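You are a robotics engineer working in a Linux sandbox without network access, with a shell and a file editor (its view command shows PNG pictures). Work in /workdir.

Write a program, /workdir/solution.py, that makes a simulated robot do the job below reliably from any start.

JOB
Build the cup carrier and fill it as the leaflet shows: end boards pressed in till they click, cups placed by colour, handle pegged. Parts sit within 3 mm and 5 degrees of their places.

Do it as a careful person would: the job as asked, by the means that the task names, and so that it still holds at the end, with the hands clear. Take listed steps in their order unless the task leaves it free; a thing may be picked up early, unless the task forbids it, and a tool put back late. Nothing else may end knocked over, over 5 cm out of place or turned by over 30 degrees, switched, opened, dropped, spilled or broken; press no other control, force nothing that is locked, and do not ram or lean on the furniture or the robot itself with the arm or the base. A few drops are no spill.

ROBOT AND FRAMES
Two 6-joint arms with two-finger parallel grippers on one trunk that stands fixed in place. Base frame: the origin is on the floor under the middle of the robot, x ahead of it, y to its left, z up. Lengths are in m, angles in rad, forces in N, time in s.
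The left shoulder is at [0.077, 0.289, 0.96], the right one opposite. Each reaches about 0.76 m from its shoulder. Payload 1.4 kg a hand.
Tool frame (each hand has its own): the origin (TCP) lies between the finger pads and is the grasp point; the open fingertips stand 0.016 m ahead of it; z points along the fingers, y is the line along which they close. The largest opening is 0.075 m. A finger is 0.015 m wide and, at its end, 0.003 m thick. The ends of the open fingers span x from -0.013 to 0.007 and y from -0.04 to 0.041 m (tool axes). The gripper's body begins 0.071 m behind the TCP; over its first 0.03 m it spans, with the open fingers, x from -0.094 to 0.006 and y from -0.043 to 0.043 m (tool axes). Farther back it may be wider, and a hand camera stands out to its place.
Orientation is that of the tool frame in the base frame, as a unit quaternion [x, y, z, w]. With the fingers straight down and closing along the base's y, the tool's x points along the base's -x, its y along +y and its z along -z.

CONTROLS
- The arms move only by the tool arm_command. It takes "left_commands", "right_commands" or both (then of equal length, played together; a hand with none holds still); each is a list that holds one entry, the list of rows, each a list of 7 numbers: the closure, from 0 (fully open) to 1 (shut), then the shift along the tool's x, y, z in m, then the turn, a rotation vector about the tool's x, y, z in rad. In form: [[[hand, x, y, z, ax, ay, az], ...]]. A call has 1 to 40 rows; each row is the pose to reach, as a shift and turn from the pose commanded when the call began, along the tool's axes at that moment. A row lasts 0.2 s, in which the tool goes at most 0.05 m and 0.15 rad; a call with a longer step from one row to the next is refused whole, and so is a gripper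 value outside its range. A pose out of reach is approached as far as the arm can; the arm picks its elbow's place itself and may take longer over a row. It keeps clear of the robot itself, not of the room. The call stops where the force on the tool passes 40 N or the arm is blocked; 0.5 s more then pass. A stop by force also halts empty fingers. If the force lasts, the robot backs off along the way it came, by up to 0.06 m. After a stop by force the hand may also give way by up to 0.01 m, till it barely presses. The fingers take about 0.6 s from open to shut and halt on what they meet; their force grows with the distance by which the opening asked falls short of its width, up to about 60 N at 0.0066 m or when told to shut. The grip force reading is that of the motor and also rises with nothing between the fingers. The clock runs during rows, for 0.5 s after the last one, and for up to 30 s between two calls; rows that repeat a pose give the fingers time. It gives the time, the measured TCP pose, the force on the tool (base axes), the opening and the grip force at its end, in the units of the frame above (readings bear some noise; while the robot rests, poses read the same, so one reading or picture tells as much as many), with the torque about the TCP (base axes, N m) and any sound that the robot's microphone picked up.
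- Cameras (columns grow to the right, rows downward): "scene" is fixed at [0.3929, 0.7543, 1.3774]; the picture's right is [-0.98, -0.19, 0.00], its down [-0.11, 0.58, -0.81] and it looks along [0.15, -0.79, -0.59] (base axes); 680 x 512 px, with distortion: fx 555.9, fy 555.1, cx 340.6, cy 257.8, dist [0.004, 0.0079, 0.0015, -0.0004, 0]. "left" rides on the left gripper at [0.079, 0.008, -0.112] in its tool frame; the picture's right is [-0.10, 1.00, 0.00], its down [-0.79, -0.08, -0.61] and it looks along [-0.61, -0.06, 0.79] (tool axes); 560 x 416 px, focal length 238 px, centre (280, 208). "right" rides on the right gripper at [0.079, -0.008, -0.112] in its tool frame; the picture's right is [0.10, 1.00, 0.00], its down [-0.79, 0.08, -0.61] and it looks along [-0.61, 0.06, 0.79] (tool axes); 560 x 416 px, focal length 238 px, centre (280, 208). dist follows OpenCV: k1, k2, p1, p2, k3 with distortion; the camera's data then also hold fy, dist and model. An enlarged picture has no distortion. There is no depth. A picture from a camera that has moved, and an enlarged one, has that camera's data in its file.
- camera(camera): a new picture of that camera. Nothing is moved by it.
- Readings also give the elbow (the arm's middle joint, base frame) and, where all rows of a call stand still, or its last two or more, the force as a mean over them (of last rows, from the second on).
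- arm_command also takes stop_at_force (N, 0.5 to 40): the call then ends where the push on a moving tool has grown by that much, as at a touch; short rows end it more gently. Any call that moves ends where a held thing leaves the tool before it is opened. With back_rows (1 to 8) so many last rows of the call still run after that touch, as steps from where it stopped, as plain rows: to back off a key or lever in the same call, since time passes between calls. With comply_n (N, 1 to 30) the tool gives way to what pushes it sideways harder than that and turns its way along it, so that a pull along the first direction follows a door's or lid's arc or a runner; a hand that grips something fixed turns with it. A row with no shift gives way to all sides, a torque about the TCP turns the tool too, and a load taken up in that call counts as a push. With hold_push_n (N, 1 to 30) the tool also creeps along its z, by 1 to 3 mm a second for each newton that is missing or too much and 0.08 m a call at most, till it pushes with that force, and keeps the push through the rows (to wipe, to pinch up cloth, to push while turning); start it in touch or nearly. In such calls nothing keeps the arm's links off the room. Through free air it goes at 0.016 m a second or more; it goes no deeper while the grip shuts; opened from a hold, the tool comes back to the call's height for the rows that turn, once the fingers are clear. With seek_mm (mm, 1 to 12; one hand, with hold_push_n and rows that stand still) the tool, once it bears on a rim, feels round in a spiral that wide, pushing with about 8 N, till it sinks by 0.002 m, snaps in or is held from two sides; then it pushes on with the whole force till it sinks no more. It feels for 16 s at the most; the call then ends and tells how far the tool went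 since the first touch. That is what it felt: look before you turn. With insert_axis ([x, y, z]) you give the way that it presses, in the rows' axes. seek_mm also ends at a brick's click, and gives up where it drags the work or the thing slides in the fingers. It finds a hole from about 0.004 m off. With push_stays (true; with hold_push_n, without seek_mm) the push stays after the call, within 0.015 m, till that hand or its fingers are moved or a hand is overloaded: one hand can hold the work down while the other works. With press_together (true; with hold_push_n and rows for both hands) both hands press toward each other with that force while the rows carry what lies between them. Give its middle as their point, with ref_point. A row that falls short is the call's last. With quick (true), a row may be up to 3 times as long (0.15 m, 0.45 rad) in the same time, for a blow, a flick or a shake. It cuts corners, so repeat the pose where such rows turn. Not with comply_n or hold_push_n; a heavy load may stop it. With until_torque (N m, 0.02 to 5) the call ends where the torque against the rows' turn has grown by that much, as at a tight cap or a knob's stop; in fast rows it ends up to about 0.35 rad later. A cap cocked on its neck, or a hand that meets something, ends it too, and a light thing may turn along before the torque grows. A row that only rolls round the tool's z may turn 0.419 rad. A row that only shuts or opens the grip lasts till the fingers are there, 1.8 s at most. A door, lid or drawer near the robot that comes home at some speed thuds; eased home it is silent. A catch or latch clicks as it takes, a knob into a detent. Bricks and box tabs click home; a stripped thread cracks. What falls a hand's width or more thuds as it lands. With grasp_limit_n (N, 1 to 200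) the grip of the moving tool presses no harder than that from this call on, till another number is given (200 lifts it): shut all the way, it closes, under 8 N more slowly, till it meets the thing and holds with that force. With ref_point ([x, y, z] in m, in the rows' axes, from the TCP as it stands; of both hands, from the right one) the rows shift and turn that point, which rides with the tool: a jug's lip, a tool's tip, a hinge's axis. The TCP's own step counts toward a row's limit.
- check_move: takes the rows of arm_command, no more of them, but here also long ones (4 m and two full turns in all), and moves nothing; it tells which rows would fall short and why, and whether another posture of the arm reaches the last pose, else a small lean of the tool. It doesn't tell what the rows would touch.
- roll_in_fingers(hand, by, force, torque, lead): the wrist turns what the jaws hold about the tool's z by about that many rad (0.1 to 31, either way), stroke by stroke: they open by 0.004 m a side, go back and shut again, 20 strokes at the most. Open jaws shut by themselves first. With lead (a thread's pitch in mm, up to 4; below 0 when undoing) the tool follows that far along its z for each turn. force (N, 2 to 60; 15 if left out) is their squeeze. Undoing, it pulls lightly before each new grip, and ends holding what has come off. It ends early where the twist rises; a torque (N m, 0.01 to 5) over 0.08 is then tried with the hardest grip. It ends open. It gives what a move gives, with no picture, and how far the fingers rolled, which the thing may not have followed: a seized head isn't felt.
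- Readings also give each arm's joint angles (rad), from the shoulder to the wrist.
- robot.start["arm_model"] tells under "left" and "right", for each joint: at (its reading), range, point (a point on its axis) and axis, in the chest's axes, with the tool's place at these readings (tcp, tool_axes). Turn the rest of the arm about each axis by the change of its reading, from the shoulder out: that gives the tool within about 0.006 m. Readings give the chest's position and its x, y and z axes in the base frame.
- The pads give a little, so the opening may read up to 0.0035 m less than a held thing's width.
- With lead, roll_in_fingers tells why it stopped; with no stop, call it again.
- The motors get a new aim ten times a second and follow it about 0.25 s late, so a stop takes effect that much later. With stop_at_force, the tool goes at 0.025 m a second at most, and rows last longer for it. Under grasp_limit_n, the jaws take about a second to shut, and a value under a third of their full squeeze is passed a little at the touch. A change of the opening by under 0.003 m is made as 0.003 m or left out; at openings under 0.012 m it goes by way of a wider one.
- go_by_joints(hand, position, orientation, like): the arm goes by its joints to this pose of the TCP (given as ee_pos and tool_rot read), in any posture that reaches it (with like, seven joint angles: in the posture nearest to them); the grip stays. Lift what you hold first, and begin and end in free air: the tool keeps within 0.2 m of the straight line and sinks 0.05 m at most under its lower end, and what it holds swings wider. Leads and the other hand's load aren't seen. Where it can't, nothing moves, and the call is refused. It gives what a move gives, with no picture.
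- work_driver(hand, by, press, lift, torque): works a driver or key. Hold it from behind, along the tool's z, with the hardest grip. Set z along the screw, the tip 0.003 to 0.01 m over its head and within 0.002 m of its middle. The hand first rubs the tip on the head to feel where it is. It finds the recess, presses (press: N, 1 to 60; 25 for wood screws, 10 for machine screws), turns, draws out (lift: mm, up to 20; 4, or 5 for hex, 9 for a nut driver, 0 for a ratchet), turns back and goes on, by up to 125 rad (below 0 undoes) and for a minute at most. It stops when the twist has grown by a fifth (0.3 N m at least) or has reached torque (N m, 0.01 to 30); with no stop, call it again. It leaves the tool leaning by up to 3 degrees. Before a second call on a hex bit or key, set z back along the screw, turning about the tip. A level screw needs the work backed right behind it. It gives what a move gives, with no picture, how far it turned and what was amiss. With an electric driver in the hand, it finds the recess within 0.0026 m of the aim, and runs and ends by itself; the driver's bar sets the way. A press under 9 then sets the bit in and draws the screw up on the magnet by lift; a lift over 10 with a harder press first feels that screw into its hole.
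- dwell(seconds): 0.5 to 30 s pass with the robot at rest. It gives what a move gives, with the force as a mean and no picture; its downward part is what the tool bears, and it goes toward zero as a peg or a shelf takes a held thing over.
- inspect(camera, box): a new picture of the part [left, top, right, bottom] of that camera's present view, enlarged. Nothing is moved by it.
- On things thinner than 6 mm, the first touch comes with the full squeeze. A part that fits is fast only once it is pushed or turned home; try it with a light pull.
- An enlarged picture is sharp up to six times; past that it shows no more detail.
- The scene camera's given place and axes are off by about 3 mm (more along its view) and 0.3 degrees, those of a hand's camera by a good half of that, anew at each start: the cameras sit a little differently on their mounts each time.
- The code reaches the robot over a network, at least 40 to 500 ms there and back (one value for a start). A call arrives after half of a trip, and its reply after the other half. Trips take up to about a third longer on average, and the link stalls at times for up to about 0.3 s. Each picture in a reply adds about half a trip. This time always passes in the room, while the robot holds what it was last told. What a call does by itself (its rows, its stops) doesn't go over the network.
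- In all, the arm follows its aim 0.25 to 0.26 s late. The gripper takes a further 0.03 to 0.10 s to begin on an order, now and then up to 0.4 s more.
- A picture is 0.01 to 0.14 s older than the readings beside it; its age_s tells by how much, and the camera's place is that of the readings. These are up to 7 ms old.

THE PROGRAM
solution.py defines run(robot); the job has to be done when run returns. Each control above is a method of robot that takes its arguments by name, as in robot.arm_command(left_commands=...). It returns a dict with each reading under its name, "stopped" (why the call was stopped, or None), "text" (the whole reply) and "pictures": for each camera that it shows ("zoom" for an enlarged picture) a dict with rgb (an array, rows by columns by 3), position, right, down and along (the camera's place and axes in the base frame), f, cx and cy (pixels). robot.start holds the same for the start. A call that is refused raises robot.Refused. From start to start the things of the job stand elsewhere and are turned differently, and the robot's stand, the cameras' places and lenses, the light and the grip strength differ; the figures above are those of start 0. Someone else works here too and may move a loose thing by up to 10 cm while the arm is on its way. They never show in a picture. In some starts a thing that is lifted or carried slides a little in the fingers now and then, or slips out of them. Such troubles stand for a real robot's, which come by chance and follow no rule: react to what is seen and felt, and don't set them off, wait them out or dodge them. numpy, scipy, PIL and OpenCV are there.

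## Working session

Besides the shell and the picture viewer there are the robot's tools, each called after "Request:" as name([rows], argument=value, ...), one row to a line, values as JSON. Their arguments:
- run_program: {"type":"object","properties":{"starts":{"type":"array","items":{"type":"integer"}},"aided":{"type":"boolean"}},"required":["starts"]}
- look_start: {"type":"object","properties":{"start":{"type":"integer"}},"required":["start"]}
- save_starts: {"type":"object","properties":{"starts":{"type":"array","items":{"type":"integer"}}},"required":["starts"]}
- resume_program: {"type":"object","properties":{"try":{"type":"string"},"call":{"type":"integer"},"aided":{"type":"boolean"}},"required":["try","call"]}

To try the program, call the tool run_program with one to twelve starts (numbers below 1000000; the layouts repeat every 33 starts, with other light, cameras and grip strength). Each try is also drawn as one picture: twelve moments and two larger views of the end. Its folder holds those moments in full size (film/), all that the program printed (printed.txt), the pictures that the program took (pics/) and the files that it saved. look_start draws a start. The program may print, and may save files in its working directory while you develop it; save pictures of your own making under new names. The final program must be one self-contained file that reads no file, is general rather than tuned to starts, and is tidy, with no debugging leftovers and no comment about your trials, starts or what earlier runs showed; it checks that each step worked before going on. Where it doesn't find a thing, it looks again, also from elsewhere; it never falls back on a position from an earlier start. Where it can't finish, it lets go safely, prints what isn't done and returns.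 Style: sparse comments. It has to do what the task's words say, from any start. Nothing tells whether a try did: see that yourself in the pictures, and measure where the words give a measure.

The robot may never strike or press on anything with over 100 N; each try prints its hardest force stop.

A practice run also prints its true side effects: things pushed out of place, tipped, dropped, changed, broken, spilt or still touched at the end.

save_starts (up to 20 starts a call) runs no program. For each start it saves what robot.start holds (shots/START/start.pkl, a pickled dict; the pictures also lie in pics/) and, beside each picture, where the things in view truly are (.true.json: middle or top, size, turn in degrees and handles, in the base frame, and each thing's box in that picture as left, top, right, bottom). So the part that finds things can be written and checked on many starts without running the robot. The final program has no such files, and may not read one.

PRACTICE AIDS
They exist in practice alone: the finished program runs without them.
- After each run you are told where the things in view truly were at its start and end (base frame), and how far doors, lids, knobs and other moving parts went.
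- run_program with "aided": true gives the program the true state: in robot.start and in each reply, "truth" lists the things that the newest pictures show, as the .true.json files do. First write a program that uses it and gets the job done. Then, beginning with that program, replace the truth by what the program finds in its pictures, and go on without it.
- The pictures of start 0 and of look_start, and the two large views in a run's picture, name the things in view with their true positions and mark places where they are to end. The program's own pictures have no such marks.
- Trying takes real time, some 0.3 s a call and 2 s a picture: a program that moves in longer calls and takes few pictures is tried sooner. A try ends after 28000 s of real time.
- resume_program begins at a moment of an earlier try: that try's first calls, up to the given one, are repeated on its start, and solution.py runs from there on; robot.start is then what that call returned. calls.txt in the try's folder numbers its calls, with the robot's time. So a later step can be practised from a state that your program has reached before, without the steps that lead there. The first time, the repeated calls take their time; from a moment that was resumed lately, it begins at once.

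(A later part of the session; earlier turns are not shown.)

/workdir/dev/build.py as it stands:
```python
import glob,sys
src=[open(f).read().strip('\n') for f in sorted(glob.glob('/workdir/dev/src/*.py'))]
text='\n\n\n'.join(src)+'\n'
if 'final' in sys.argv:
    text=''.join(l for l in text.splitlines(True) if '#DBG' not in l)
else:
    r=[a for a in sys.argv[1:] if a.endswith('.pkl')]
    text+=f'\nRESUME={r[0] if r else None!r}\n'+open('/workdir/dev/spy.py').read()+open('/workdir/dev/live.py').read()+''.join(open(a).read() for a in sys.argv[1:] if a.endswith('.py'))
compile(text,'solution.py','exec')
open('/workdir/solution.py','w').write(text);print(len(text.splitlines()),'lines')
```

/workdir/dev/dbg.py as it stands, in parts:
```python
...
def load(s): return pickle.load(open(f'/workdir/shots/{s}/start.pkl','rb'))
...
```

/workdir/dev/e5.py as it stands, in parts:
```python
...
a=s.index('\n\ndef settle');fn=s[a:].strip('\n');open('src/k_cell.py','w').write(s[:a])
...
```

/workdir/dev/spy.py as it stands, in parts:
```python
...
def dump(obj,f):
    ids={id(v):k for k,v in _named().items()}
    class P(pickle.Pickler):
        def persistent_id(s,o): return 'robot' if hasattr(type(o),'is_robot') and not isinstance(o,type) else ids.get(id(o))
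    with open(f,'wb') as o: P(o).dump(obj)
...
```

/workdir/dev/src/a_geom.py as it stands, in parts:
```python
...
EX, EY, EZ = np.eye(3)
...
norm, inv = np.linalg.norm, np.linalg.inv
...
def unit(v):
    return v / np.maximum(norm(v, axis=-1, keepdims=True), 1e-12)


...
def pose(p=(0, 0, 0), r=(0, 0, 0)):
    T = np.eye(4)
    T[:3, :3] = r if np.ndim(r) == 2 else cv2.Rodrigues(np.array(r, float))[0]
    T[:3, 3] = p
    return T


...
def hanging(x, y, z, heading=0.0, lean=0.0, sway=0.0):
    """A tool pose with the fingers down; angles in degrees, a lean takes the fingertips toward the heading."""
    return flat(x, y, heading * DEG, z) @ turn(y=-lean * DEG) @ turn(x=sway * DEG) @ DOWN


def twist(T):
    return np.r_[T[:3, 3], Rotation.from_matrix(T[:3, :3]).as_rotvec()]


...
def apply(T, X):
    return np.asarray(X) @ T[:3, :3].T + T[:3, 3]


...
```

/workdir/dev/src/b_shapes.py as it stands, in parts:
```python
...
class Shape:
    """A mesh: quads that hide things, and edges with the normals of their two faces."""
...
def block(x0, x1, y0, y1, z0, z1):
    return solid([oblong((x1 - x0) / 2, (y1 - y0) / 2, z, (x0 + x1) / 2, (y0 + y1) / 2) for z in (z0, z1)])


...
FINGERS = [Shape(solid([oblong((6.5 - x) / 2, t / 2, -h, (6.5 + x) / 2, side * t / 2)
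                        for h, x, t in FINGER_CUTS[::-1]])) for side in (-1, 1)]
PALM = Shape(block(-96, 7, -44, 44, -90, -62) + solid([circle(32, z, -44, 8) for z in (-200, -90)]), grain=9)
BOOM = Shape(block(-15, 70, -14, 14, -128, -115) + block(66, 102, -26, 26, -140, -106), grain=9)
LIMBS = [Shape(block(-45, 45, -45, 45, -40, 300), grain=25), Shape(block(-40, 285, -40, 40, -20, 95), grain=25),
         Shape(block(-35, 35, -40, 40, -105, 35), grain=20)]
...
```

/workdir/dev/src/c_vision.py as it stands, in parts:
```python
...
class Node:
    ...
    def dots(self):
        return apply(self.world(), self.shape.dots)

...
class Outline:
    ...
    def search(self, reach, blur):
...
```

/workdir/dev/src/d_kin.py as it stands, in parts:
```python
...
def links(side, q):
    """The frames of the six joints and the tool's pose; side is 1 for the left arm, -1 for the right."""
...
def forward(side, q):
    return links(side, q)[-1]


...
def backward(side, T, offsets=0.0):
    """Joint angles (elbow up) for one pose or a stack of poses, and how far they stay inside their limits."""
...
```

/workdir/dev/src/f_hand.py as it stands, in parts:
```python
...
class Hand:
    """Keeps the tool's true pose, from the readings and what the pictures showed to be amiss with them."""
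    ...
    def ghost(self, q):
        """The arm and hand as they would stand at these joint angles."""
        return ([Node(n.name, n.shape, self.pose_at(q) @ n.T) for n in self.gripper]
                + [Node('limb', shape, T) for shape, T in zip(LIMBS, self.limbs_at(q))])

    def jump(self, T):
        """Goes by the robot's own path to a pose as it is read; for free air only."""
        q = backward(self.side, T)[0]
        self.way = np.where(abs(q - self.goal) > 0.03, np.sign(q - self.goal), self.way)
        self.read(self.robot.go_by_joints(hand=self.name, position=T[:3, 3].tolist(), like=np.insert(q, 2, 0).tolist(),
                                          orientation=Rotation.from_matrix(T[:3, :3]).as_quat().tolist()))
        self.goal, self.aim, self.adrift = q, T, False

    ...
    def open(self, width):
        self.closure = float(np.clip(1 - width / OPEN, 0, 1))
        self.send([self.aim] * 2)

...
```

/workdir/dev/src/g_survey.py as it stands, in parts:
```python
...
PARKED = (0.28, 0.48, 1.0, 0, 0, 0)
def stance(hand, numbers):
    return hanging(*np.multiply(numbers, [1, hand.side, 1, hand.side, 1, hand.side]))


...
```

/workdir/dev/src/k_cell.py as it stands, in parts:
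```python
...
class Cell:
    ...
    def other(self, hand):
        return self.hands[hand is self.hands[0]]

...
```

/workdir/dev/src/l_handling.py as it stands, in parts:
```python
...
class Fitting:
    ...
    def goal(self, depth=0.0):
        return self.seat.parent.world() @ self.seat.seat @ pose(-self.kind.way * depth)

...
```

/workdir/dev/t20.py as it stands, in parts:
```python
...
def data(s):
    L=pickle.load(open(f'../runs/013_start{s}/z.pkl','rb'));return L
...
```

```bash
cd /workdir/runs; sed -n 503,600p 023_start9/log.txt | cut -c1-220; ls 023_start9 | grep -i "look06[3-9].*jpg\|look07.*jpg" | tr '\n' ' '
```

```text
635 1294s SITS peg 0.0003969233958318678
635 1294s checkpoint
635 1294s PLAN peg right True 9.7 [-11.5   0.   18.5   0.   90.    0. ] 0.022299999066917486 0.0035244976857138773 [ 1.2182  0.7986  2.0643 -1.3166  2.4368 -0.0669]
636 1299s travel right [0, 1, 0]
638 1304s look [1.7] [0.84] 3 [-0.1  1.1 -3.   0.1  0.2 -0. ] [1.25, 1.26] 0.84 [0.84]
640 1307s look [4.0] [0.84] 1 [ 0.1  0.  -2.6 -0.  -0.1 -0. ] [1.26, 1.25] 0.84 [0.84]
643 1312s at [ 2.8 -0.  -0.  -0.   0.3 -0. ]
644 1315s shut 0.0127 [ 2.5 -1.   0.4 -0.   0.4  0.1]
645 1317s travel left [0, 1, 0]
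646 1323s travel right [0, 2, 4]
648 1336s watch 1.4 972 [ 0.0798 -0.1898 -0.1419]
648 1336s travel left [0, 1, 0]
651 1339s look [1.9, 3.6] [0.79, 0.78] 30 [ 2.8 -0.4  1.7 -0.   0.9 -0.4] [-0.9 -2.6 -0.1  0.4 -0.6 -0.1] [0.87, 1.1, 1.16] 0.77 [0.81, 0.73]
651 1339s      seen [ 6.2 -3.2 40.7 -0.1  2.   0.1] [0.  0.  1.6] [-2.5  0.7 -1.5 -0.  -1.4 -0.3]
654 1343s look [2.4, 4.0] [0.8, 0.8] 9 [-0.1  0.1  0.9 -0.1 -0.2 -0.3] [ 0.6  0.1  0.5  0.3  0.  -0.1] [1.2, 1.2] 0.8 [0.82, 0.79]
654 1343s      seen [-0.2  0.6 27.6 -1.1 -2.3  0.1] [ 0.6 -0.8  0.2] [-2.3  0.6 -2.1 -0.  -0.7 -0.4]
655 1347s      in [ 1.   1.3 20.6  0.7 -0.7 -0. ] [ 0.1 -0.6  0.1]
656 1350s      shaken [-0.6 -0.2 18.4  0.6 -0.5  0. ] [-0.3 -0.5  1.8]
658 1350s look [2.7, 4.0] [0.8, 0.8] 10 [-1.9  0.6  0.2 -0.1 -0.1  0.1] [-0.3 -0.6  0.1  0.4 -0.2 -0. ] [1.06, 1.2] 0.81 [0.82, 0.78]
658 1350s      seen [-0.2 -0.3 20.6  1.1 -0.4  0.2] [-0.3 -0.5  1.8] [-2.3  0.4 -1.9 -0.  -0.6  0. ]
660 1355s      step [-0.5  0.2 19.5  1.1 -0.9 -0.1] [ 0.1 -2.3  4.7] 4
661 1356s      step [ 0.6 -1.1 17.6  1.1 -0.9 -0.2] [0.1 0.  5.4] 6
662 1358s      step [ 0.1 -0.3 17.2  1.2 -1.  -0.1] [-1.1 -2.6  6.3] 6
663 1359s      step [ 0.9 -1.3 17.1  1.3 -1.1 -0.2] [-1.8 -1.4  6.9] 8
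665 1359s look [2.8, 4.0] [0.8, 0.79] 9 [-0.7  0.6 -0.4 -0.  -0.1  0.3] [-0.1  0.   0.3  0.1 -0.1  0. ] [1.19, 1.2] 0.81 [0.82, 0.78]
665 1359s      seen [-0.4 -0.7 18.1  1.7 -1.4 -0. ] [-1.8 -1.4  6.9] [-2.4  0.4 -1.9 -0.  -0.7 -0. ]
666 1362s      step [-0.9 -0.3 16.6  1.4 -1.3  0.1] [-0.9  0.   6.5] 10
667 1363s      step [-1.1  0.4 16.4  2.  -1.9  0. ] [-2.  -2.1  9.9] 10
668 1364s      step [-1.6  0.3 15.   2.  -1.7  0.1] [-0.4  0.9  9.2] 12
669 1366s      step [-1.7  0.6 12.4  2.  -1.7  0.4] [-1.   0.5 10.5] 12
671 1366s look [3.0, 4.0] [0.8, 0.78] 8 [-0.7 -1.1  0.6  0.1 -0.1  0.2] [ 0.7  0.1 -0.8  0.  -0.1  0. ] [1.18, 1.19] 0.79 [0.84, 0.74]
671 1366s      seen [-0.7 -1.  13.4  2.4 -1.6  0.3] [-1.   0.5 10.5] [-2.6  0.4 -1.4 -0.  -0.7  0. ]
672 1368s      step [-0.7 -1.1 10.7  2.1 -1.7  0.4] [-1.1 -1.6 10. ] 12
673 1369s    reply right right hand out of reach, approached as far as the arm can: row 1 (row 1: the arm would meet the robot's body; short by 0.004 m and 0.0 rad)
675 1373s    reply right right hand out of reach, approached as far as the arm can: row 5 (row 5: the arm would meet the robot's body; short by 0.007 m and 0.035 rad)
677 1376s    reply right right hand out of reach, approached as far as the arm can: row 1 (row 1: the arm would meet the robot's body; short by 0.014 m and 0.035 rad)
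679 1379s    reply right right hand out of reach, approached as far as the arm can: row 1 (row 1: the arm would meet the robot's body; short by 0.007 m and 0.017 rad)
684 1384s look [3.4, 4.0] [0.8, 0.77] 16 [-0.  -1.2  0.9  0.1  0.  -0.3] [ 0.6 -0.3 -1.3 -0.1 -0.2  0.1] [1.16, 1.13] 0.76 [0.75, 0.76]
684 1384s      seen [-0.6 -0.4  6.6  0.5 -0.3  0. ] [0.5 0.9 2.4] [0. 0. 0. 0. 0. 0.]
684 1384s SITS peg 0.006703741790047599
687 1395s at [ 9.9 -4.2 -2.7  0.5  1.7 -2.7]
688 1397s shut 0.0127 [ 9.8 -4.6 -2.5  0.6  1.6 -2.3]
690 1397s look [3.5, 4.0] [0.8, 0.78] 6 [ 0.3  0.5 -0.6  0.1  0.  -0. ] [ 0.1  0.1  0.4  0.1 -0.2 -0. ] [1.2, 1.2] 0.83 [0.86, 0.8]
690 1397s      seen [-0.3  0.3  6.7 -2.4  0.1 -0.6] [-0.4 -1.1 12. ] [-10.7   0.4   2.9  -0.1  -1.5   0. ]
692 1402s    reply right right hand out of reach, approached as far as the arm can: row 2 (row 2: the arm would meet the robot's body; short by 0.015 m and 0.035 rad)
694 1405s    reply right right hand out of reach, approached as far as the arm can: row 2 (row 2: the arm would meet the robot's body; short by 0.012 m and 0.017 rad)
696 1408s    reply right right hand out of reach, approached as far as the arm can: row 2 (row 2: the arm would meet the robot's body; short by 0.011 m and 0.035 rad)
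698 1411s    reply right right hand out of reach, approached as far as the arm can: row 1 (row 1: the arm would meet the robot's body; short by 0.005 m and 0.017 rad)
703 1417s look [3.5, 4.0] [0.81, 0.79] 10 [ 0.3  0.2  0.3 -0.   0.1 -0.1] [-0.  -0.3  0.2  0.  -0.   0. ] [1.18, 1.19] 0.79 [0.8, 0.78]
703 1417s      seen [-0.3 -0.3  6.7  0.1 -0.   0. ] [1.8 1.9 1.3] [0. 0. 0. 0. 0. 0.]
703 1417s SITS peg 0.007074552878837278
706 1426s at [ 9.9 -1.2 -4.3 -0.   1.2 -1.2]
707 1428s shut 0.0125 [ 9.5 -1.8 -3.5  0.   0.9 -0.9]
709 1428s look [3.5, 4.0] [0.82, 0.77] 8 [ 0.2  0.4 -0.7  0.   0.   0. ] [-0.2 -0.1 -0.   0.1 -0.1 -0. ] [1.21, 1.21] 0.82 [0.87, 0.79]
709 1428s      seen [-0.1 -0.2  6.8 -0.5  0.2  0.3] [-3.1 -1.5  7.7] [-9.9  0.4  5.8 -0.1 -0.8  0.4]
711 1433s    reply right right hand out of reach, approached as far as the arm can: row 3 (row 3: the arm would meet the robot's body; short by 0.011 m and 0.017 rad)
713 1436s    reply right right hand out of reach, approached as far as the arm can: row 1 (row 1: the arm would meet the robot's body; short by 0.003 m and 0.017 rad)
715 1439s    reply right right hand out of reach, approached as far as the arm can: row 1 (row 1: the arm would meet the robot's body; short by 0.004 m and 0.017 rad)
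717 1442s    reply right right hand out of reach, approached as far as the arm can: row 1 (row 1: the arm would meet the robot's body; short by 0.004 m and 0.017 rad)
722 1447s look [3.5, 4.0] [0.81, 0.8] 10 [ 0.3  0.7 -0.4 -0.2  0.  -0.1] [-0.5 -0.3  0.5  0.   0.   0.1] [1.21, 1.21] 0.81 [0.82, 0.81]
722 1447s      seen [-0.1 -0.3  6.7  0.1 -0.   0. ] [-0.4  0.   0.3] [0. 0. 0. 0. 0. 0.]
722 1447s SITS peg 0.007268908163252335
725 1456s at [ 9.5  0.1 -3.4 -0.6  1.4 -1.8]
726 1458s shut 0.0127 [ 9.3 -0.4 -2.8 -0.5  1.3 -1.5]
728 1458s look [3.5, 4.0] [0.82, 0.78] 7 [ 0.5 -0.4  0.3  0.1  0.   0. ] [ 0.4  0.  -0.5  0.  -0.  -0. ] [1.21, 1.21] 0.82 [0.85, 0.8]
728 1458s      seen [ 0.  -0.1  6.8 -1.1  0.5  0.8] [-1.   0.9  5.6] [-10.1   0.4   3.   -0.1  -0.9   0.4]
730 1463s    reply right right hand out of reach, approached as far as the arm can: row 4 (row 4: the arm would meet the robot's body; short by 0.009 m and 0.017 rad)
732 1467s    reply right right hand out of reach, approached as far as the arm can: row 2 (row 2: the arm would meet the robot's body; short by 0.011 m and 0.035 rad)
734 1470s    reply right right hand out of reach, approached as far as the arm can: row 2 (row 2: the arm would meet the robot's body; short by 0.012 m and 0.035 rad)
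736 1473s    reply right right hand out of reach, approached as far as the arm can: row 2 (row 2: the arm would meet the robot's body; short by 0.012 m and 0.035 rad)
741 1478s look [3.6, 4.0] [0.82, 0.8] 19 [-0.4  1.4 -0.4 -0.1  0.   0. ] [-0.4 -0.4  1.2  0.1  0.   0.1] [1.21, 1.21] 0.81 [0.83, 0.79]
741 1478s      seen [ 0.  -0.2  6.6  0.5  0.3  0. ] [ 0.8  1.2 -0.9] [0. 0. 0. 0. 0. 0.]
741 1478s SITS peg 0.007308926159163774
741 1478s checkpoint
741 1478s travel right [3, 2, 0]
743 1487s UPSET the right hand was held up on its way
743 1487s checkpoint
743 1487s travel right [3, 2, 0]
745 1494s UPSET the right hand was held up on its way
745 1494s checkpoint
745 1494s travel right [3, 2, 0]
747 1502s UPSET the right hand was held up on its way
747 1502s checkpoint
747 1502s watch 2.3 225 [-0.1424 -0.1813 -0.0966]
747 1502s travel left [0, 1, 0]
748 1508s watch 1.6 748 [ 0.1942 -0.0766 -0.1375]
748 1508s watch 1.9 1271 [ 0.1897  0.0588 -0.1519]
748 1508s watch 1.9 1153 [ 0.1915  0.0831 -0.1375]
748 1508s travel right [1, 2, 4]
750 1515s UPSET the right hand was held up on its way
750 1515s checkpoint
750 1515s watch 1.8 2295 [-0.1411 -0.1828 -0.097 ]
750 1515s watch 1.6 748 [ 0.1942 -0.0766 -0.1375]
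750 1515s travel right [2, 2, 0]
752 1521s UPSET the right hand was held up on its way
752 1521s checkpoint
752 1521s watch 2.3 2295 [-0.1411 -0.1828 -0.097 ]
752 1521s watch 1.6 748 [ 0.1942 -0.0766 -0.1375]
look0630.jpg look0635.jpg look0638.jpg look0640.jpg look0651.jpg look0654.jpg look0658.jpg look0665.jpg look0671.jpg look0684.jpg look0690.jpg look0703.jpg look0709.jpg look0722.jpg look0728.jpg look0741.jpg 
```

```bash
cd /workdir; ls runs/023_start9 | grep -v "^look\|^ck\|^find" ; ls runs/023_start9/film; cat dev/k.py | head -50; cat dev/off2.py; cat dev/dbg.py
```

```text
calls.txt
film
film.png
log.txt
moves.pkl
pics
printed.txt
solution.py
truth.pkl
00_0s.png
01_32s.png
02_112s.png
03_170s.png
04_241s.png
05_338s.png
06_529s.png
07_747s.png
08_925s.png
09_1084s.png
10_1336s.png
11_1559s.png
import numpy as np
from scipy.spatial.transform import Rotation as Rot
np.set_printoptions(precision=4,suppress=True,linewidth=170)
def pose(p=(0,0,0),r=None):
    T=np.eye(4);T[:3,3]=p
    if r is not None:T[:3,:3]=r if np.ndim(r)==2 else Rot.from_rotvec(r).as_matrix()
    return T
inv=np.linalg.inv
def rv(T): return Rot.from_matrix(T[:3,:3]).as_rotvec()
def log(T): return np.r_[T[:3,3],rv(T)]
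DOWN=np.diag([-1.,1,-1])
class Kin:
    def __init__(s,side):
        g=1 if side=='left' else -1; y=.3*g
        s.P=np.array([[.06,y,.96],[.08,y,.96],[.08,y,1.224],[.325,y,1.284],[.325,y,1.21],[.325,y,1.21]])
        s.A=np.array([[0,0,-g],[0,1,0],[0,1,0],[0,1,0],[g,0,0],[0,0,g]],float)
        s.q0=np.array([0,0,np.pi/2,np.pi/2,np.pi/2,0]); s.T0=pose([.281,y,1.0437],DOWN)
        s.lo=np.array([-2.583,-1.536,.035,-1.536,.035,-2.059]);s.hi=np.array([3.019,2.059,3.054,1.536,3.107,2.059])
    def fk(s,q,jac=False):
        T=np.eye(4);Z=[];O=[]
        for p,a,d in zip(s.P,s.A,q-s.q0):
            Z.append(T[:3,:3]@a);O.append(T[:3,:3]@p+T[:3,3])
            R=Rot.from_rotvec(a*d).as_matrix();T=T@pose(p-R@p,R)
        T=T@s.T0
        if not jac:return T
        Z=np.array(Z);return T,np.r_[np.cross(Z,T[:3,3]-np.array(O)).T,Z.T]
    def ik(s,T,q):
        q=np.array(q,float)
        for i in range(30):
            F,J=s.fk(q,True);e=np.r_[T[:3,3]-F[:3,3],rv(T@inv(F))]
            if np.abs(e).max()<1e-7:break
            d=np.linalg.solve(J.T@J+1e-6*np.eye(6),J.T@e);q+=d*min(1,.4/np.abs(d).max())
        return q
def readT(r,h): return pose(r[h+'_ee_pos'],Rot.from_quat(r[h+'_tool_rot']).as_matrix())
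def readq(r,h): return np.delete(r[h+'_joint angles'],2)
class Arm:
    def __init__(s,robot,h):
        s.robot=robot;s.h=h;s.k=Kin(h);s.r=robot.start;s.cmd=readT(s.r,h);s.g=0
    def go(s,T):
        s.r=s.robot.go_by_joints(hand=s.h,position=T[:3,3].tolist(),orientation=Rot.from_matrix(T[:3,:3]).as_quat().tolist());s.cmd=T.copy();return s.r
    def rows(s,Ts,g=None,**k):
        if g is not None:s.g=g
        rows=[[float(s.g)]+log(inv(s.cmd)@T).tolist() for T in Ts]
        s.r=s.robot.arm_command(**{s.h+'_commands':[rows]},**k);s.cmd=Ts[-1].copy()
        if s.r['stopped']:print('stopped',s.r['stopped'])
        return s.r
    def line(s,T,g=None,step=.03,turn=.1,hold=0,**k):
        d=log(inv(s.cmd)@T);n=int(max(np.linalg.norm(d[:3])/step,np.linalg.norm(d[3:])/turn))+1
        return s.rows([s.cmd@pose(d[:3]*i/n,d[3:]*i/n) for i in range(1,n+1)]+[T]*hold,g,**k)
def down(p,yaw=0,lean=0): return pose(p,Rot.from_rotvec([0,0,yaw]).as_matrix()@Rot.from_rotvec([0,-lean,0]).as_matrix()@DOWN)
from off import *
VERB=len(sys.argv)>2
if not VERB: spy=lambda *a:None;import dbg;dbg.spy=spy
class Dry(Job):
    def go(s,hand,q):
        s.make_room(hand,[q]);p=s.way_to(hand,q)
        if p is None: s.park(s.other(hand));p=s.way_to(hand,q)
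        if p is None: s.out+='(noway)'
        hand.q=hand.goal=q;hand.refresh()
    def park(s,h): h.q=h.goal=backward(h.side,stance(h,PARKED))[0];h.refresh()
    def take(s,part,hand,grasp,pick):
        hand.width=grasp.width+KINDS[part.shape].spare[0];s.go(hand,pick.joints[-1]);s.c=pick.cost+grasp.cost;part.T=inv(part.parent.world())@hand.tool.T@inv(grasp.T);s.hold(part,hand,grasp);hand.width=grasp.width
    def touch_up(s): return {}
    def put(s,hand,o,seat):
        s.go(hand,o.joints[-1]);p=hand.load;host=s.host(p.shape);p.parent=seat;s.drags=0;p.T=np.eye(4);hand.load=None
        s.out+=f' {p.name}{hand.name[0]}{s.c+o.cost:.0f}'
    def set_down(s,hand,o):
        s.go(hand,o.joints[-1]);p=hand.load;rest=RESTS[p.shape][0][0]
        p.parent=Node('foot',T=flat(*o.part[:2,3],yaw_of(o.part) if p.shape is not PEG else math.atan2(*o.part[1::-1,2])),play=LOOSE);p.T=rest;hand.load=None
        s.out+=f' ~{p.name}{hand.name[0]}{s.c+o.cost:.0f}'
    def drag(s,handle,hand,grasp,pick,st):
        s.go(hand,pick.joints[-1]);hand.q=hand.joints_for(shift(z=HOVER)@st[-1]@inv(st[0])@pick.part@grasp.T)[0];hand.refresh()
        s.base.parent.T=st[-1];s.out+=f' [{st[-1][0,3]:.2f},{st[-1][1,3]:.2f},{wrap(yaw_of(st[-1])/DEG-90,180)+90:.0f}]'
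    def rake(s,bar,hand,joints,T):
        s.go(hand,joints[0]);hand.q=joints[-1];hand.refresh();bar.parent.T=T@inv(bar.T);s.out+=' RAKE'+hand.name[0]
def dry(n):
    H,S=world(n);J=Dry.__new__(Dry);J.hands=H;J.things=S.things;J.base=S.base;J.bar=S.bar
    E=pickle.load(open('env.pkl','rb'))[n];J.bounds=E['bounds'];J.things.append(loose('leaflet',LEAFLET,E['leaflet']))
    if E['stand'] is not None: J.things.append(loose('stand',STAND,E['stand']))
    if os.path.exists(f'st{n}.pkl'):
        for p,T in zip(S.pegs,[T for k,T in pickle.load(open(f'st{n}.pkl','rb'))['T'] if k=='peg']): p.T=RESTS[PEG][int(T[2,2]>.5)][0];p.parent.T=T@inv(p.T)
    J.cups,J.pegs,J.off,J.drags,J.troubles,J.mends=S.cups,S.pegs,{},0,Counter(),Counter();J.steps=[S.plates[:3],S.plates[3:5],S.plates[5:],S.cups,[S.bar],S.pegs];B=S.base.world()
    J.out=f'{n:2d} [{B[0,3]:.2f},{B[1,3]:.2f},{wrap(yaw_of(B)/DEG-90,180)+90:.0f}]';t=time.time()
    try: J.work()
    except Failed as e: J.out+=' FAILED '+str(e)
    print(J.out,f'({time.time()-t:.0f}s)',flush=True);return J
if __name__=='__main__':
    for n in eval(sys.argv[1]): dry(n)
import glob,pickle,json,sys,time
for f in sorted(glob.glob('/workdir/dev/src/*.py')): exec(compile(open(f).read(),f,'exec'),globals())
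exec(open("/workdir/dev/spy.py").read())
np.set_printoptions(precision=4,suppress=True,linewidth=190)
def load(s): return pickle.load(open(f'/workdir/shots/{s}/start.pkl','rb'))
def truth(s):
    T={}
    for c in ['scene','left','right']:
        for t in json.load(open(f'/workdir/shots/{s}/pics/000_{c}.true.json'))['things']: T[(t['name'],tuple(t['centre']))]=t
    return list(T.values())
def tnodes(tr):
    N={}
    g=lambda n:[t for t in tr if t['name']==n]
    t=g('carrier base')[0];N['base']=Node('base',BASE,flat(*t['centre'][:2],t['yaw']*DEG))
    L=g('long slat');C=g('cross slat')
    pts=np.array([t['centre'][:2] for t in sorted(L+C,key=lambda t:t['centre'][1])]);d=unit(pts[-1]-pts[0]);yaw=math.atan2(d[1],d[0])-math.pi/2
    c=pts.mean(0)+d*.036
    N['rack']=Node('rack',RACK,flat(*c,yaw))
    for i,s in enumerate([LONG]*3+[CROSS]*2+[END]*2): N[f'p{i}']=Node(f'p{i}',s,shift(0,(i-3)*.036,.006),N['rack'])
    t=g('handle bar')[0];N['bar']=Node('bar',BAR,flat(*t['centre'][:2],t['yaw']*DEG,.738))
    for i,t in enumerate(g('tall tea cup')): N[f'c{i}']=Node(f'c{i}',CUPS['white'],flat(*t['centre'][:2],0))
    return N
def grid(ims,cols,f='/workdir/dev/v/a.png'):
    h=max(i.shape[0] for i in ims);w=max(i.shape[1] for i in ims)
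    ims=[np.pad(i,((0,h-i.shape[0]),(0,w-i.shape[1]),(0,0))) for i in ims]
    while len(ims)%cols: ims.append(ims[0]*0)
    cv2.imwrite(f,np.vstack([np.hstack(ims[i:i+cols]) for i in range(0,len(ims),cols)])[...,::-1])
```

View /workdir/runs/023_start9/film/10_1336s.png

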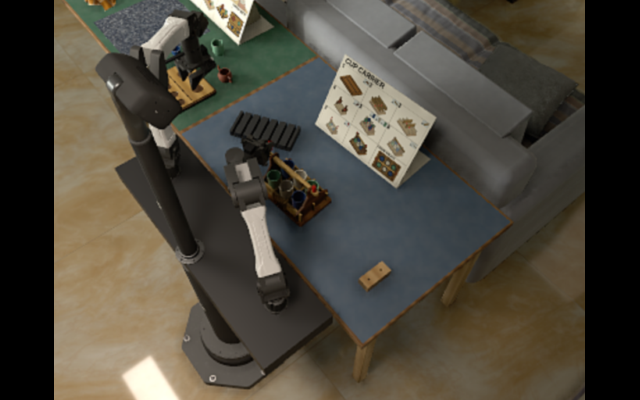

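```bash
cd /workdir; python -c "
import pickle
s=pickle.load(open('shots/0/start.pkl','rb'))
print(s.keys()); print(s['arm_model']['left']); print(s['text'][:1500])
"
```

```text
dict_keys(['stopped', 'text', 'time_s', 'left_ee_pos', 'left_tool_rot', 'left_ft_force', 'left_ft_torque', 'left_grip_width', 'left_gripper_force', 'left_joint angles', 'left_elbow', 'right_ee_pos', 'right_tool_rot', 'right_ft_force', 'right_ft_torque', 'right_grip_width', 'right_gripper_force', 'right_joint angles', 'right_elbow', 'chest position', 'chest axes', 'pictures', 'arm_model'])
{'at': [0.58469, 0.34872, 0.0, 1.5413, 1.25175, 1.56434, 0.57875], 'range': [[-2.58309, 3.01942], [-1.53589, 2.05949], [0.0, 0.0], [0.03491, 3.05433], [-1.53589, 1.53589], [0.03491, 3.10669], [-2.05949, 2.05949]], 'point': [[0.06, 0.3, -0.0409], [0.0767, 0.2889, 0.0], [0.0767, 0.2889, 0.0], [0.1519, 0.2391, 0.2481], [0.3616, 0.1003, 0.2282], [0.3945, 0.0786, 0.1542], [0.3614, 0.1002, 0.1189]], 'axis': [[0.0, 0.0, -1.0], [0.552, 0.8339, 0.0], [0.0, 0.0, 0.0], [0.552, 0.8339, 0.0], [0.552, 0.8339, 0.0], [0.8339, -0.552, -0.0002], [0.0037, 0.0053, 1.0]], 'slides': [False, False, False, False, False, False, False], 'tcp': [0.3169, 0.0998, -0.012], 'tool_axes': [[-1.0, 0.006, 0.0037], [0.006, 1.0, -0.0053], [-0.0037, -0.0053, -1.0]]}
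time_s: 0.0
left_ee_pos: [0.3169, 0.0998, 0.948]
left_tool_rot: [0.003, 1.0, -0.003, -0.002]
left_ft_force: [-0.9, 0.7, -0.3]
left_ft_torque: [0.03, -0.03, -0.03]
left_grip_width: 0.0751
left_gripper_force: 0.1
left_joint angles: [0.585, 0.349, 0.0, 1.541, 1.251, 1.564, 0.579]
left_elbow: [0.1521, 0.2391, 1.2079]
right_ee_pos: [0.2521, -0.4788, 1.0129]
right_tool_rot: [0.002, 1.0, -0.008, 0.0]
right_ft_force: [0.8, -0.5, 0.2]
right_ft_torque: [-0.01, 0.0, 0.0]
right_grip_width: 0.0751
right_gripper_force: 0.1
right_joint angles: [-0.642, 0.089, 0.0, 1.602, 1.442, 1.583, -0.635]
right_elbow: [0.0949, -0.3262, 1.2231]
chest position: [-0.0001, 0.0, 0.96]
chest axes: [[1.0, 0.0, 0.0], [0.0, 1.0, 0.0], [0.0, 0.0, 1.0]]
```

```bash
cd /workdir/dev
cat > exp30.py <<'E'
def run(robot):
    rnd=np.random.default_rng(int(abs(robot.start['left_ee_pos'][0])*1e4))
    H=[Hand(robot,'left',1),Hand(robot,'right',-1)]
    out=[]
    def cloud(h,q): return np.vstack([n.dots()[::3] for n in h.ghost(q)])
    def sample_q(h,box,leans=(-40,110)):
        while True:
            T=hanging(*rnd.uniform(*box),rnd.uniform(-180,180),rnd.uniform(*leans),rnd.normal(0,15))
            q,m=backward(h.side,T)
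            if m>0.08: return q,T
    def query(h,tree,box,lo,hi,other):
        for _ in range(3000):
            q,T=sample_q(h,box)
            X=cloud(h,q);d,i=tree.query(X,distance_upper_bound=hi);k=d.argmin()
            if not lo<d[k]<hi: continue
            way=unit(unit(tree.data[i[k]]-X[k])+rnd.normal(0,.25,3))
            Ts=[pose(way*0.003*j)@T for j in range(33)]
            qs,m=backward(h.side,np.array(Ts))
            if m.min()<0.03: continue
            lead=np.linspace(h.goal,q,8)[1:-1]
            if min(tree.query(cloud(h,p),distance_upper_bound=.2)[0].min() for p in lead)<lo: continue
            Ts=[forward(h.side,p) for p in lead]+Ts
            rows=[[h.closure,*twist(inv(h.aim)@P).tolist()] for P in Ts]
            try: r=robot.check_move(**{h.name+'_commands':[rows]})
            except robot.Refused as e: print('refused',e);continue
            out.append(dict(side=h.side,q=np.vstack([lead,qs]),other=other.goal.copy(),oq=other.q.copy(),width=h.width,owidth=other.width,text=r['text']))
            if len(out)<4: print(r['text'][:600])
            return
    for h in H: h.jump(stance(h,PARKED))
    body=cKDTree(Shape(block(-100,130,-380,380,870,890)+block(-50,50,-50,50,600,1400),grain=15).dots)
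    for h in H:
        o=H[h is H[0]]
        class TT:
            pass
        cl=cloud
        def cloud(h,q): return np.vstack([n.dots()[::3] for n in h.ghost(q)[:4]+h.ghost(q)[6:]])
        for k in range(70): query(h,body,([.15,-.3,.75],[.45,.3,1.05]),.055,.085,o)
        cloud=cl
    for k in range(10):
        h,o=H[k%2],H[1-k%2]
        h.jump(stance(h,PARKED))
        while True:
            q,T=sample_q(o,([.3,-.15,.92],[.55,.15,1.05]),(-20,70))
            if cloud(o,q)[:,2].min()>.9 and cloud(o,q)[:,0].max()<.6 and body.query(cloud(o,q)[:-300])[0].min()>.06:
                try: o.jump(T);break
                except robot.Refused as e: print('refused',e)
        tree=cKDTree(cloud(o,o.goal))
        for j in range(22): query(h,tree,([.22,-.3,.75],[.6,.3,1.08]),.085,.115,o)
        o.jump(stance(o,PARKED))
    pickle.dump(out,open('guard.pkl','wb'))
E
python build.py exp30.py
```

```text
2319 lines
```

Request:
run_program(starts=[1,5,14])

```text
start 1: the program ran to its end; ended at 198 s after 392 calls; force stops 0; side effects: none; picture: runs/024_start1/film.png
truly, at the start (base frame, m): carrier base middle [0.449, -0.005, 0.737], turned 9.0 degrees; long slat middle [0.536, 0.221, 0.761], turned -21.0 degrees; long slat middle [0.523, 0.188, 0.761], turned -21.0 degrees; long slat middle [0.51, 0.154, 0.761], turned -21.0 degrees; cross slat middle [0.562, 0.289, 0.757], turned -111.0 degrees; cross slat middle [0.549, 0.255, 0.757], turned -111.0 degrees; tall tea cup middle [0.388, -0.175, 0.766], turned 101.0 degrees; tall tea cup middle [0.407, -0.3, 0.766], turned -160.0 degrees; tall tea cup middle [0.363, -0.426, 0.766], turned 133.0 degrees; tall tea cup middle [0.469, -0.153, 0.766], turned -124.0 degrees; tall tea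 cup middle [0.581, -0.162, 0.766], turned -103.0 degrees; tall tea cup middle [0.524, -0.273, 0.766], turned -42.0 degrees; handle bar middle [0.631, -0.345, 0.738], turned -85.0 degrees; handle peg middle [0.405, -0.5, 0.737], turned 46.0 degrees; handle peg middle [0.457, -0.372, 0.737], turned 55.0 degrees; end board middle [0.588, 0.356, 0.805], turned -111.0 degrees
truly, at the end (base frame, m): carrier base middle [0.449, -0.005, 0.737], turned 9.0 degrees; long slat middle [0.536, 0.221, 0.761], turned -21.0 degrees; long slat middle [0.523, 0.188, 0.761], turned -21.0 degrees; long slat middle [0.51, 0.154, 0.761], turned -21.0 degrees; cross slat middle [0.562, 0.289, 0.757], turned -111.0 degrees; cross slat middle [0.549, 0.255, 0.757], turned -111.0 degrees; tall tea cup middle [0.388, -0.175, 0.766], turned 101.0 degrees; tall tea cup middle [0.407, -0.3, 0.766], turned -160.0 degrees; tall tea cup middle [0.363, -0.426, 0.766], turned 133.0 degrees; tall tea cup middle [0.469, -0.153, 0.766], turned -124.0 degrees; tall tea cup middle [0.581, -0.162, 0.766], turned -103.0 degrees; tall tea cup middle [0.524, -0.273, 0.766], turned -42.0 degrees; handle bar middle [0.631, -0.345, 0.738], turned -85.0 degrees; handle peg middle [0.405, -0.5, 0.737], turned 46.0 degrees; handle peg middle [0.457, -0.372, 0.737], turned 55.0 degrees; end board middle [0.588, 0.356, 0.805], turned -111.0 degrees
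left hand would fall short: row 32, 33, 34, 35, 36, 37, 38, 39 (row 32: the arm would meet the robot's body; short by 0.005 m and 0.0 rad; no clear posture reaches the last pose from here; it does with the tool turned by [0.471, 0.192, -0.122] rad about the base axes)
every row is in reach
left hand would fall short: row 34, 35, 36, 37, 38, 39 (row 34: the arm would meet the robot's body; short by 0.004 m and 0.0 rad; no clear posture reaches the last pose from here; it does with the tool turned by [0.017, 0.262, 0.017] rad about the base axes)

start 5: the program ran to its end; ended at 114 s after 392 calls; force stops 0; side effects: none; picture: runs/024_start5/film.png
truly, at the start (base frame, m): carrier base middle [0.543, 0.094, 0.737], turned 87.0 degrees; long slat middle [0.483, 0.329, 0.761], turned 12.0 degrees; long slat middle [0.49, 0.294, 0.761], turned 12.0 degrees; long slat middle [0.498, 0.259, 0.761], turned 12.0 degrees; cross slat middle [0.467, 0.399, 0.757], turned -78.0 degrees; cross slat middle [0.475, 0.364, 0.757], turned -78.0 degrees; tall tea cup middle [0.368, -0.149, 0.766], turned -37.0 degrees; tall tea cup middle [0.448, -0.218, 0.766], turned -3.0 degrees; tall tea cup middle [0.402, -0.329, 0.766], turned 159.0 degrees; tall tea cup middle [0.588, -0.135, 0.766], turned 55.0 degrees; tall tea cup middle [0.504, -0.097, 0.766], turned -128.0 degrees; tall tea cup middle [0.566, -0.231, 0.766], turned 34.0 degrees; handle bar middle [0.478, -0.43, 0.738], turned -177.0 degrees; handle peg middle [0.478, -0.31, 0.761], turned -2.0 degrees; handle peg middle [0.602, -0.355, 0.737], turned 26.0 degrees; end board middle [0.451, 0.47, 0.805], turned -78.0 degrees
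truly, at the end (base frame, m): carrier base middle [0.543, 0.094, 0.737], turned 87.0 degrees; long slat middle [0.483, 0.329, 0.761], turned 12.0 degrees; long slat middle [0.49, 0.294, 0.761], turned 12.0 degrees; long slat middle [0.498, 0.259, 0.761], turned 12.0 degrees; cross slat middle [0.467, 0.399, 0.757], turned -78.0 degrees; cross slat middle [0.475, 0.364, 0.757], turned -78.0 degrees; tall tea cup middle [0.368, -0.149, 0.766], turned -37.0 degrees; tall tea cup middle [0.448, -0.218, 0.766], turned -3.0 degrees; tall tea cup middle [0.402, -0.329, 0.766], turned 159.0 degrees; tall tea cup middle [0.588, -0.135, 0.766], turned 55.0 degrees; tall tea cup middle [0.504, -0.097, 0.766], turned -128.0 degrees; tall tea cup middle [0.566, -0.231, 0.766], turned 34.0 degrees; handle bar middle [0.478, -0.43, 0.738], turned -177.0 degrees; handle peg middle [0.478, -0.31, 0.761], turned -2.0 degrees; handle peg middle [0.602, -0.355, 0.737], turned 26.0 degrees; end board middle [0.451, 0.47, 0.805], turned -78.0 degrees
every row is in reach
left hand would fall short: row 37, 38, 39 (row 37: the arm would meet the robot's body; short by 0.003 m and 0.0 rad; no clear posture reaches the last pose from here)
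every row is in reach

start 14: the program ran to its end; ended at 84 s after 392 calls; force stops 0; side effects: none; picture: runs/024_start14/film.png
truly, at the start (base frame, m): carrier base middle [0.365, 0.032, 0.737], turned -45.0 degrees; long slat middle [0.336, 0.288, 0.761], turned 3.0 degrees; long slat middle [0.338, 0.252, 0.761], turned 3.0 degrees; long slat middle [0.339, 0.216, 0.761], turned 3.0 degrees; cross slat middle [0.332, 0.36, 0.757], turned -87.0 degrees; cross slat middle [0.334, 0.324, 0.757], turned -87.0 degrees; tall tea cup middle [0.317, -0.166, 0.766], turned -15.0 degrees; tall tea cup middle [0.33, -0.239, 0.766], turned -92.0 degrees; tall tea cup middle [0.238, -0.181, 0.766], turned 62.0 degrees; tall tea cup middle [0.465, -0.147, 0.766], turned 2.0 degrees; tall tea cup middle [0.395, -0.157, 0.766], turned -13.0 degrees; tall tea cup middle [0.471, -0.237, 0.766], turned 4.0 degrees; handle bar middle [0.623, -0.246, 0.738], turned 68.0 degrees; handle peg middle [0.297, -0.383, 0.737], turned -13.0 degrees; handle peg middle [0.485, -0.362, 0.737], turned 43.0 degrees; end board middle [0.329, 0.432, 0.805], turned -87.0 degrees
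truly, at the end (base frame, m): carrier base middle [0.365, 0.032, 0.737], turned -45.0 degrees; long slat middle [0.336, 0.288, 0.761], turned 3.0 degrees; long slat middle [0.338, 0.252, 0.761], turned 3.0 degrees; long slat middle [0.339, 0.216, 0.761], turned 3.0 degrees; cross slat middle [0.332, 0.36, 0.757], turned -87.0 degrees; cross slat middle [0.334, 0.324, 0.757], turned -87.0 degrees; tall tea cup middle [0.317, -0.166, 0.766], turned -15.0 degrees; tall tea cup middle [0.33, -0.239, 0.766], turned -92.0 degrees; tall tea cup middle [0.238, -0.181, 0.766], turned 62.0 degrees; tall tea cup middle [0.465, -0.147, 0.766], turned 2.0 degrees; tall tea cup middle [0.395, -0.157, 0.766], turned -13.0 degrees; tall tea cup middle [0.471, -0.237, 0.766], turned 4.0 degrees; handle bar middle [0.623, -0.246, 0.738], turned 68.0 degrees; handle peg middle [0.297, -0.383, 0.737], turned -13.0 degrees; handle peg middle [0.485, -0.362, 0.737], turned 43.0 degrees; end board middle [0.329, 0.432, 0.805], turned -87.0 degrees
every row is in reach
every row is in reach
every row is in reach
```

```bash
cd /workdir/dev; cat > t60.py <<'E'
from dbg import *
import re
D=[d for s in (1,5,14) for d in pickle.load(open(f'../runs/024_start{s}/guard.pkl','rb'))]
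for d in D:
    m=re.search(r'\(row (\d+): ([^;)]*)',d['text'])
    d['k'],d['why']=(int(m[1])-1,m[2]) if m else (None,'ok')
if __name__=='__main__':
  print(Counter((d['why'],d['k'] is not None and d['k']>6) for d in D))
  names=['finger','finger','palm','boom','upper','fore','wrist']
  def parts(side,q,w=.075):
    T=forward(side,q);L=links(side,q)[1:4]
    return [apply(T,X) for X in (FINGERS[0].dots-EY*w/2,FINGERS[1].dots+EY*w/2,PALM.dots,BOOM.dots)]+[apply(F,s.dots) for F,s in zip(L,LIMBS)]
  R={}
  for d in D:
    if 'other' in d['why'] and d['k']>6:
        A=parts(d['side'],d['q'][d['k']]);B=parts(-d['side'],d['oq'])
        M=np.array([[cKDTree(b).query(a[::2])[0].min() for b in B] for a in A]);i,j=np.unravel_index(M.argmin(),M.shape)
        R.setdefault(tuple(sorted((names[i],names[j]))),[]).append(round(M.min()*1e3))
  for k,v in R.items(): print(k,sorted(v))
E
OMP_NUM_THREADS=1 python t60.py
```

```text
Counter({('ok', False): 784, ("the arm would meet the robot's body", True): 211, ('the arm would meet the other arm', True): 67, ("the arm would meet the robot's body", False): 15, ('the arm would meet the other arm', False): 2, ('joint 4 at its end (1 is at the shoulder', False): 1})
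('finger', 'wrist') [1, 1, 1, 1, 3, 3, 3, 4, 7, 8, 8, 11, 11, 17, 18, 23, 25, 26, 27, 27, 29, 33, 37, 39, 42, 44, 44, 46, 57]
('finger', 'finger') [5, 8, 12, 14, 22, 31, 32]
('finger', 'fore') [2, 3, 10, 20, 24, 24, 25, 30, 38, 45, 47]
('boom', 'wrist') [12, 33, 51]
('boom', 'finger') [31, 36, 40, 50]
('finger', 'upper') [4]
('boom', 'boom') [35]
('palm', 'palm') [25]
('fore', 'palm') [28]
('palm', 'wrist') [14]
('fore', 'wrist') [12, 19, 19]
('wrist', 'wrist') [18, 39]
('upper', 'wrist') [7]
('fore', 'upper') [22]
('finger', 'palm') [26]
```

```bash
cd /workdir/dev; cat > t61.py <<'E'
from t60 import *
def segd(a,b,c,d):
    s=np.linspace(0,1,25)[:,None];P=a+s*(b-a);t=np.clip((P-c)@(d-c)/((d-c)@(d-c)+1e-12),0,1)[:,None]
    return norm(P-c-t*(d-c),axis=1).min()
def anchors(side,q):
    F=links(side,q)
    return [F[1][:3,3],F[2][:3,3],F[3][:3,3],apply(F[4],[.0395,0,0]),apply(F[5],[0,0,-.0353]),F[6][:3,3]]
if __name__=='__main__':
  R={}
  for d in D:
    if 'other' in d['why'] and d['k']>6:
        A=anchors(d['side'],d['q'][d['k']]);B=anchors(-d['side'],d['oq'])
        M=np.array([[segd(*A[i:i+2],*B[j:j+2]) for j in range(5)] for i in range(5)]);i,j=np.unravel_index(M.argmin(),M.shape)
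        R.setdefault(tuple(sorted((i,j))),[]).append(round(M.min()*1e3))
  for k,v in sorted(R.items()): print(k,sorted(v))
  R={}
  for d in D:
    if d['why']=='ok':
        A=anchors(d['side'],d['q'][-1]);B=anchors(-d['side'],d['oq'])
        M=np.array([[segd(*A[i:i+2],*B[j:j+2]) for j in range(5)] for i in range(5)]);i,j=np.unravel_index(M.argmin(),M.shape)
        R.setdefault(tuple(sorted((i,j))),[]).append(round(M.min()*1e3))
  for k,v in sorted(R.items()): print('ok',k,sorted(v)[:15])
E
OMP_NUM_THREADS=1 python t61.py
```

```text
(np.int64(0), np.int64(2)) [86, 92]
(np.int64(0), np.int64(4)) [98]
(np.int64(1), np.int64(2)) [111]
(np.int64(1), np.int64(3)) [117, 134, 138]
(np.int64(1), np.int64(4)) [78, 80, 114, 123, 139, 148]
(np.int64(2), np.int64(2)) [90, 94, 95, 96, 100, 104, 108]
(np.int64(2), np.int64(3)) [91, 91]
(np.int64(2), np.int64(4)) [73, 80, 84, 84, 89, 90, 93, 94, 96, 97, 100, 101, 102, 104, 104, 104, 106, 106, 107, 112, 113, 115, 118, 122, 122, 124, 126, 126, 128, 130, 130, 131, 143, 144, 145, 146, 148, 151]
(np.int64(3), np.int64(4)) [88, 121]
(np.int64(4), np.int64(4)) [111, 113, 114, 130, 162]
ok (np.int64(0), np.int64(0)) [545, 612, 615, 621]
ok (np.int64(0), np.int64(2)) [126, 131, 144, 147, 148, 158, 162, 166, 174, 178, 178, 183, 184, 184, 185]
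ok (np.int64(0), np.int64(4)) [49, 112, 142, 144, 151, 151, 153, 156, 166, 191, 193, 194, 197, 206, 208]
ok (np.int64(1), np.int64(1)) [159]
ok (np.int64(1), np.int64(2)) [103, 109, 109, 110, 111, 118, 119, 123, 127, 128, 132, 132, 132, 139, 141]
ok (np.int64(1), np.int64(3)) [117, 122, 139, 143, 150, 179]
ok (np.int64(1), np.int64(4)) [80, 85, 86, 86, 87, 99, 100, 101, 113, 114, 117, 118, 118, 119, 121]
ok (np.int64(2), np.int64(2)) [91, 93, 104, 113, 115, 117, 119, 119, 120, 121, 122, 124, 127, 128, 129]
ok (np.int64(2), np.int64(3)) [88, 96, 97, 107, 110, 115, 115, 117, 122, 127, 128, 134, 135, 138, 140]
ok (np.int64(2), np.int64(4)) [63, 68, 73, 73, 77, 78, 78, 79, 82, 84, 85, 85, 87, 89, 89]
ok (np.int64(3), np.int64(3)) [129]
ok (np.int64(3), np.int64(4)) [91, 93, 95, 108, 113, 115, 119, 122, 127, 127, 128, 132, 136, 136, 138]
ok (np.int64(4), np.int64(4)) [47, 58, 61, 70, 72, 73, 76, 77, 82, 83, 85, 86, 87, 89, 90]
```

```bash
cd /workdir/dev; cat > t62.py <<'E'
from t60 import *
# sphere-set model fit
S0={1:[(0,0,.05),(0,0,.15),(0,0,.26)],2:[(0.02,0,.05),(.1,0,.06),(.18,0,.06),(.245,0,.06)],3:[(0,0,0),(.04,0,-.03),(.05,0,-.074)],4:[(0,0,0),(0,0,-.04)],
    6:[(-.044,0,-.11),(-.044,.03,-.07),(-.044,-.03,-.07),(-.02,.04,-.02),(-.02,-.04,-.02),(0,.04,.01),(0,-.04,.01),(.08,0,-.12),(.03,0,-.12)]}
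idx=np.array([k for k,v in S0.items() for _ in v]);C0=np.array([c for v in S0.values() for c in v],float);R0=np.where(idx==6,.025,.04)
def frames(side,q): return np.array(links(side,q))
rows=[]
for d in D:
    k=d['k'];why=d['why']
    if why.startswith('joint'): continue
    Fo=frames(-d['side'],d['oq'])
    if k is None: rows+=[(frames(d['side'],d['q'][j]),Fo,0) for j in (22,38)]
    elif k>6: rows+=[((frames(d['side'],d['q'][k])+frames(d['side'],d['q'][k-1]))/2,Fo,1 if 'body' in why else 2)]
FA=np.array([r[0] for r in rows])[:,idx];FB=np.array([r[1] for r in rows])[:,idx];Y=np.array([r[2] for r in rows])
def sdbox(X,lo,hi):
    q=np.maximum(lo-X,X-hi);return norm(np.maximum(q,0),axis=-1)+np.minimum(q.max(-1),0)
B0=np.array([.13,.86,.89,.04,-0.02,.38])
def body(X,b): return np.minimum(sdbox(X,np.array([-.2,-b[5],b[1]]),np.array([b[0],b[5],b[2]])),np.hypot(X[...,0]-b[4],X[...,1])-b[3])
def dist(x):
    C=C0+x[:C0.size].reshape(-1,3);R=R0+x[C0.size:C0.size+len(R0)];b=B0+x[-6:]
    A=np.einsum('nkij,kj->nki',FA[...,:3,:3],C)+FA[...,:3,3];B=np.einsum('nkij,kj->nki',FB[...,:3,:3],C)+FB[...,:3,3]
    db=(body(A,b)-R)[:,3:].min(1)
    da=(np.sqrt(np.maximum((A*A).sum(2)[:,:,None]+(B*B).sum(2)[:,None]-2*A@B.transpose(0,2,1),0))-R[:,None]-R).min((1,2))
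    return db,da
def res(x):
    db,da=dist(x)
    return np.r_[np.where(Y==1,db,np.minimum(db,0))/.003,np.where(Y==2,da,np.minimum(da,0))/.003,x/.02]
x=least_squares(res,np.zeros(C0.size+len(R0)+6),loss='soft_l1',max_nfev=40,x_scale=.01).x
db,da=dist(x)
print('body',np.percentile(db[Y==1],[0,5,25,50,75,95,100])*1e3,np.sort(db[Y!=1])[:12]*1e3)
print('arm',np.percentile(da[Y==2],[0,5,25,50,75,95,100])*1e3,np.sort(da[Y!=2])[:12]*1e3)
C=C0+x[:C0.size].reshape(-1,3);R=R0+x[C0.size:C0.size+len(R0)]
print(np.c_[idx,C*1e3,R*1e3].round());print(B0+x[-6:]);np.save('guard_x.npy',x)
E
time OMP_NUM_THREADS=1 python t62.py
```

```text
body [-8.7664 -4.7437 -1.5499  0.064   1.6613  8.4167 61.7376] [-5.2073 -3.9242 -1.6825 -1.4072 -0.701  -0.1028  0.1633  0.5761  0.695   0.7253  0.7506  1.7188]
arm [-11.2307  -3.3756  -0.8298   0.1833   2.0834   6.9094  11.8625] [-7.9316 -4.9333 -3.8469 -2.903  -2.8017 -2.7616 -2.6815 -2.1553 -1.6024 -1.3542 -1.2573 -1.2295]
[[   1.   -4.    1.   55.   41.]
 [   1.   -0.   -1.  150.   39.]
 [   1.   -0.    0.  260.   40.]
 [   2.   20.   -0.   50.   40.]
 [   2.   51.   44.   54.   37.]
 [   2.  180.   -0.   60.   40.]
 [   2.  244.    3.   61.   45.]
 [   3.    6.   -8.    0.   43.]
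 [   3.   68.    0.  -50.   30.]
 [   3.   74.    0.  -75.   31.]
 [   4.    0.    5.    2.   31.]
 [   4.    2.    1.  -42.   26.]
 [   6.  -44.   -0. -110.   25.]
 [   6.  -81.   51.  -60.   16.]
 [   6.  -81.  -49.  -60.   16.]
 [   6.  -18.   30.  -43.   33.]
 [   6.  -16.  -35.  -52.   32.]
 [   6.   -1.   33.   12.   10.]
 [   6.    2.  -35.   10.    9.]
 [   6.   88.   -1. -120.   11.]
 [   6.   15.   29.  -92.   17.]]
[ 0.1621  0.7919  0.8587  0.0379 -0.0221  0.3896]
real	0m56.849s
user	0m51.241s
sys	0m5.555s
```

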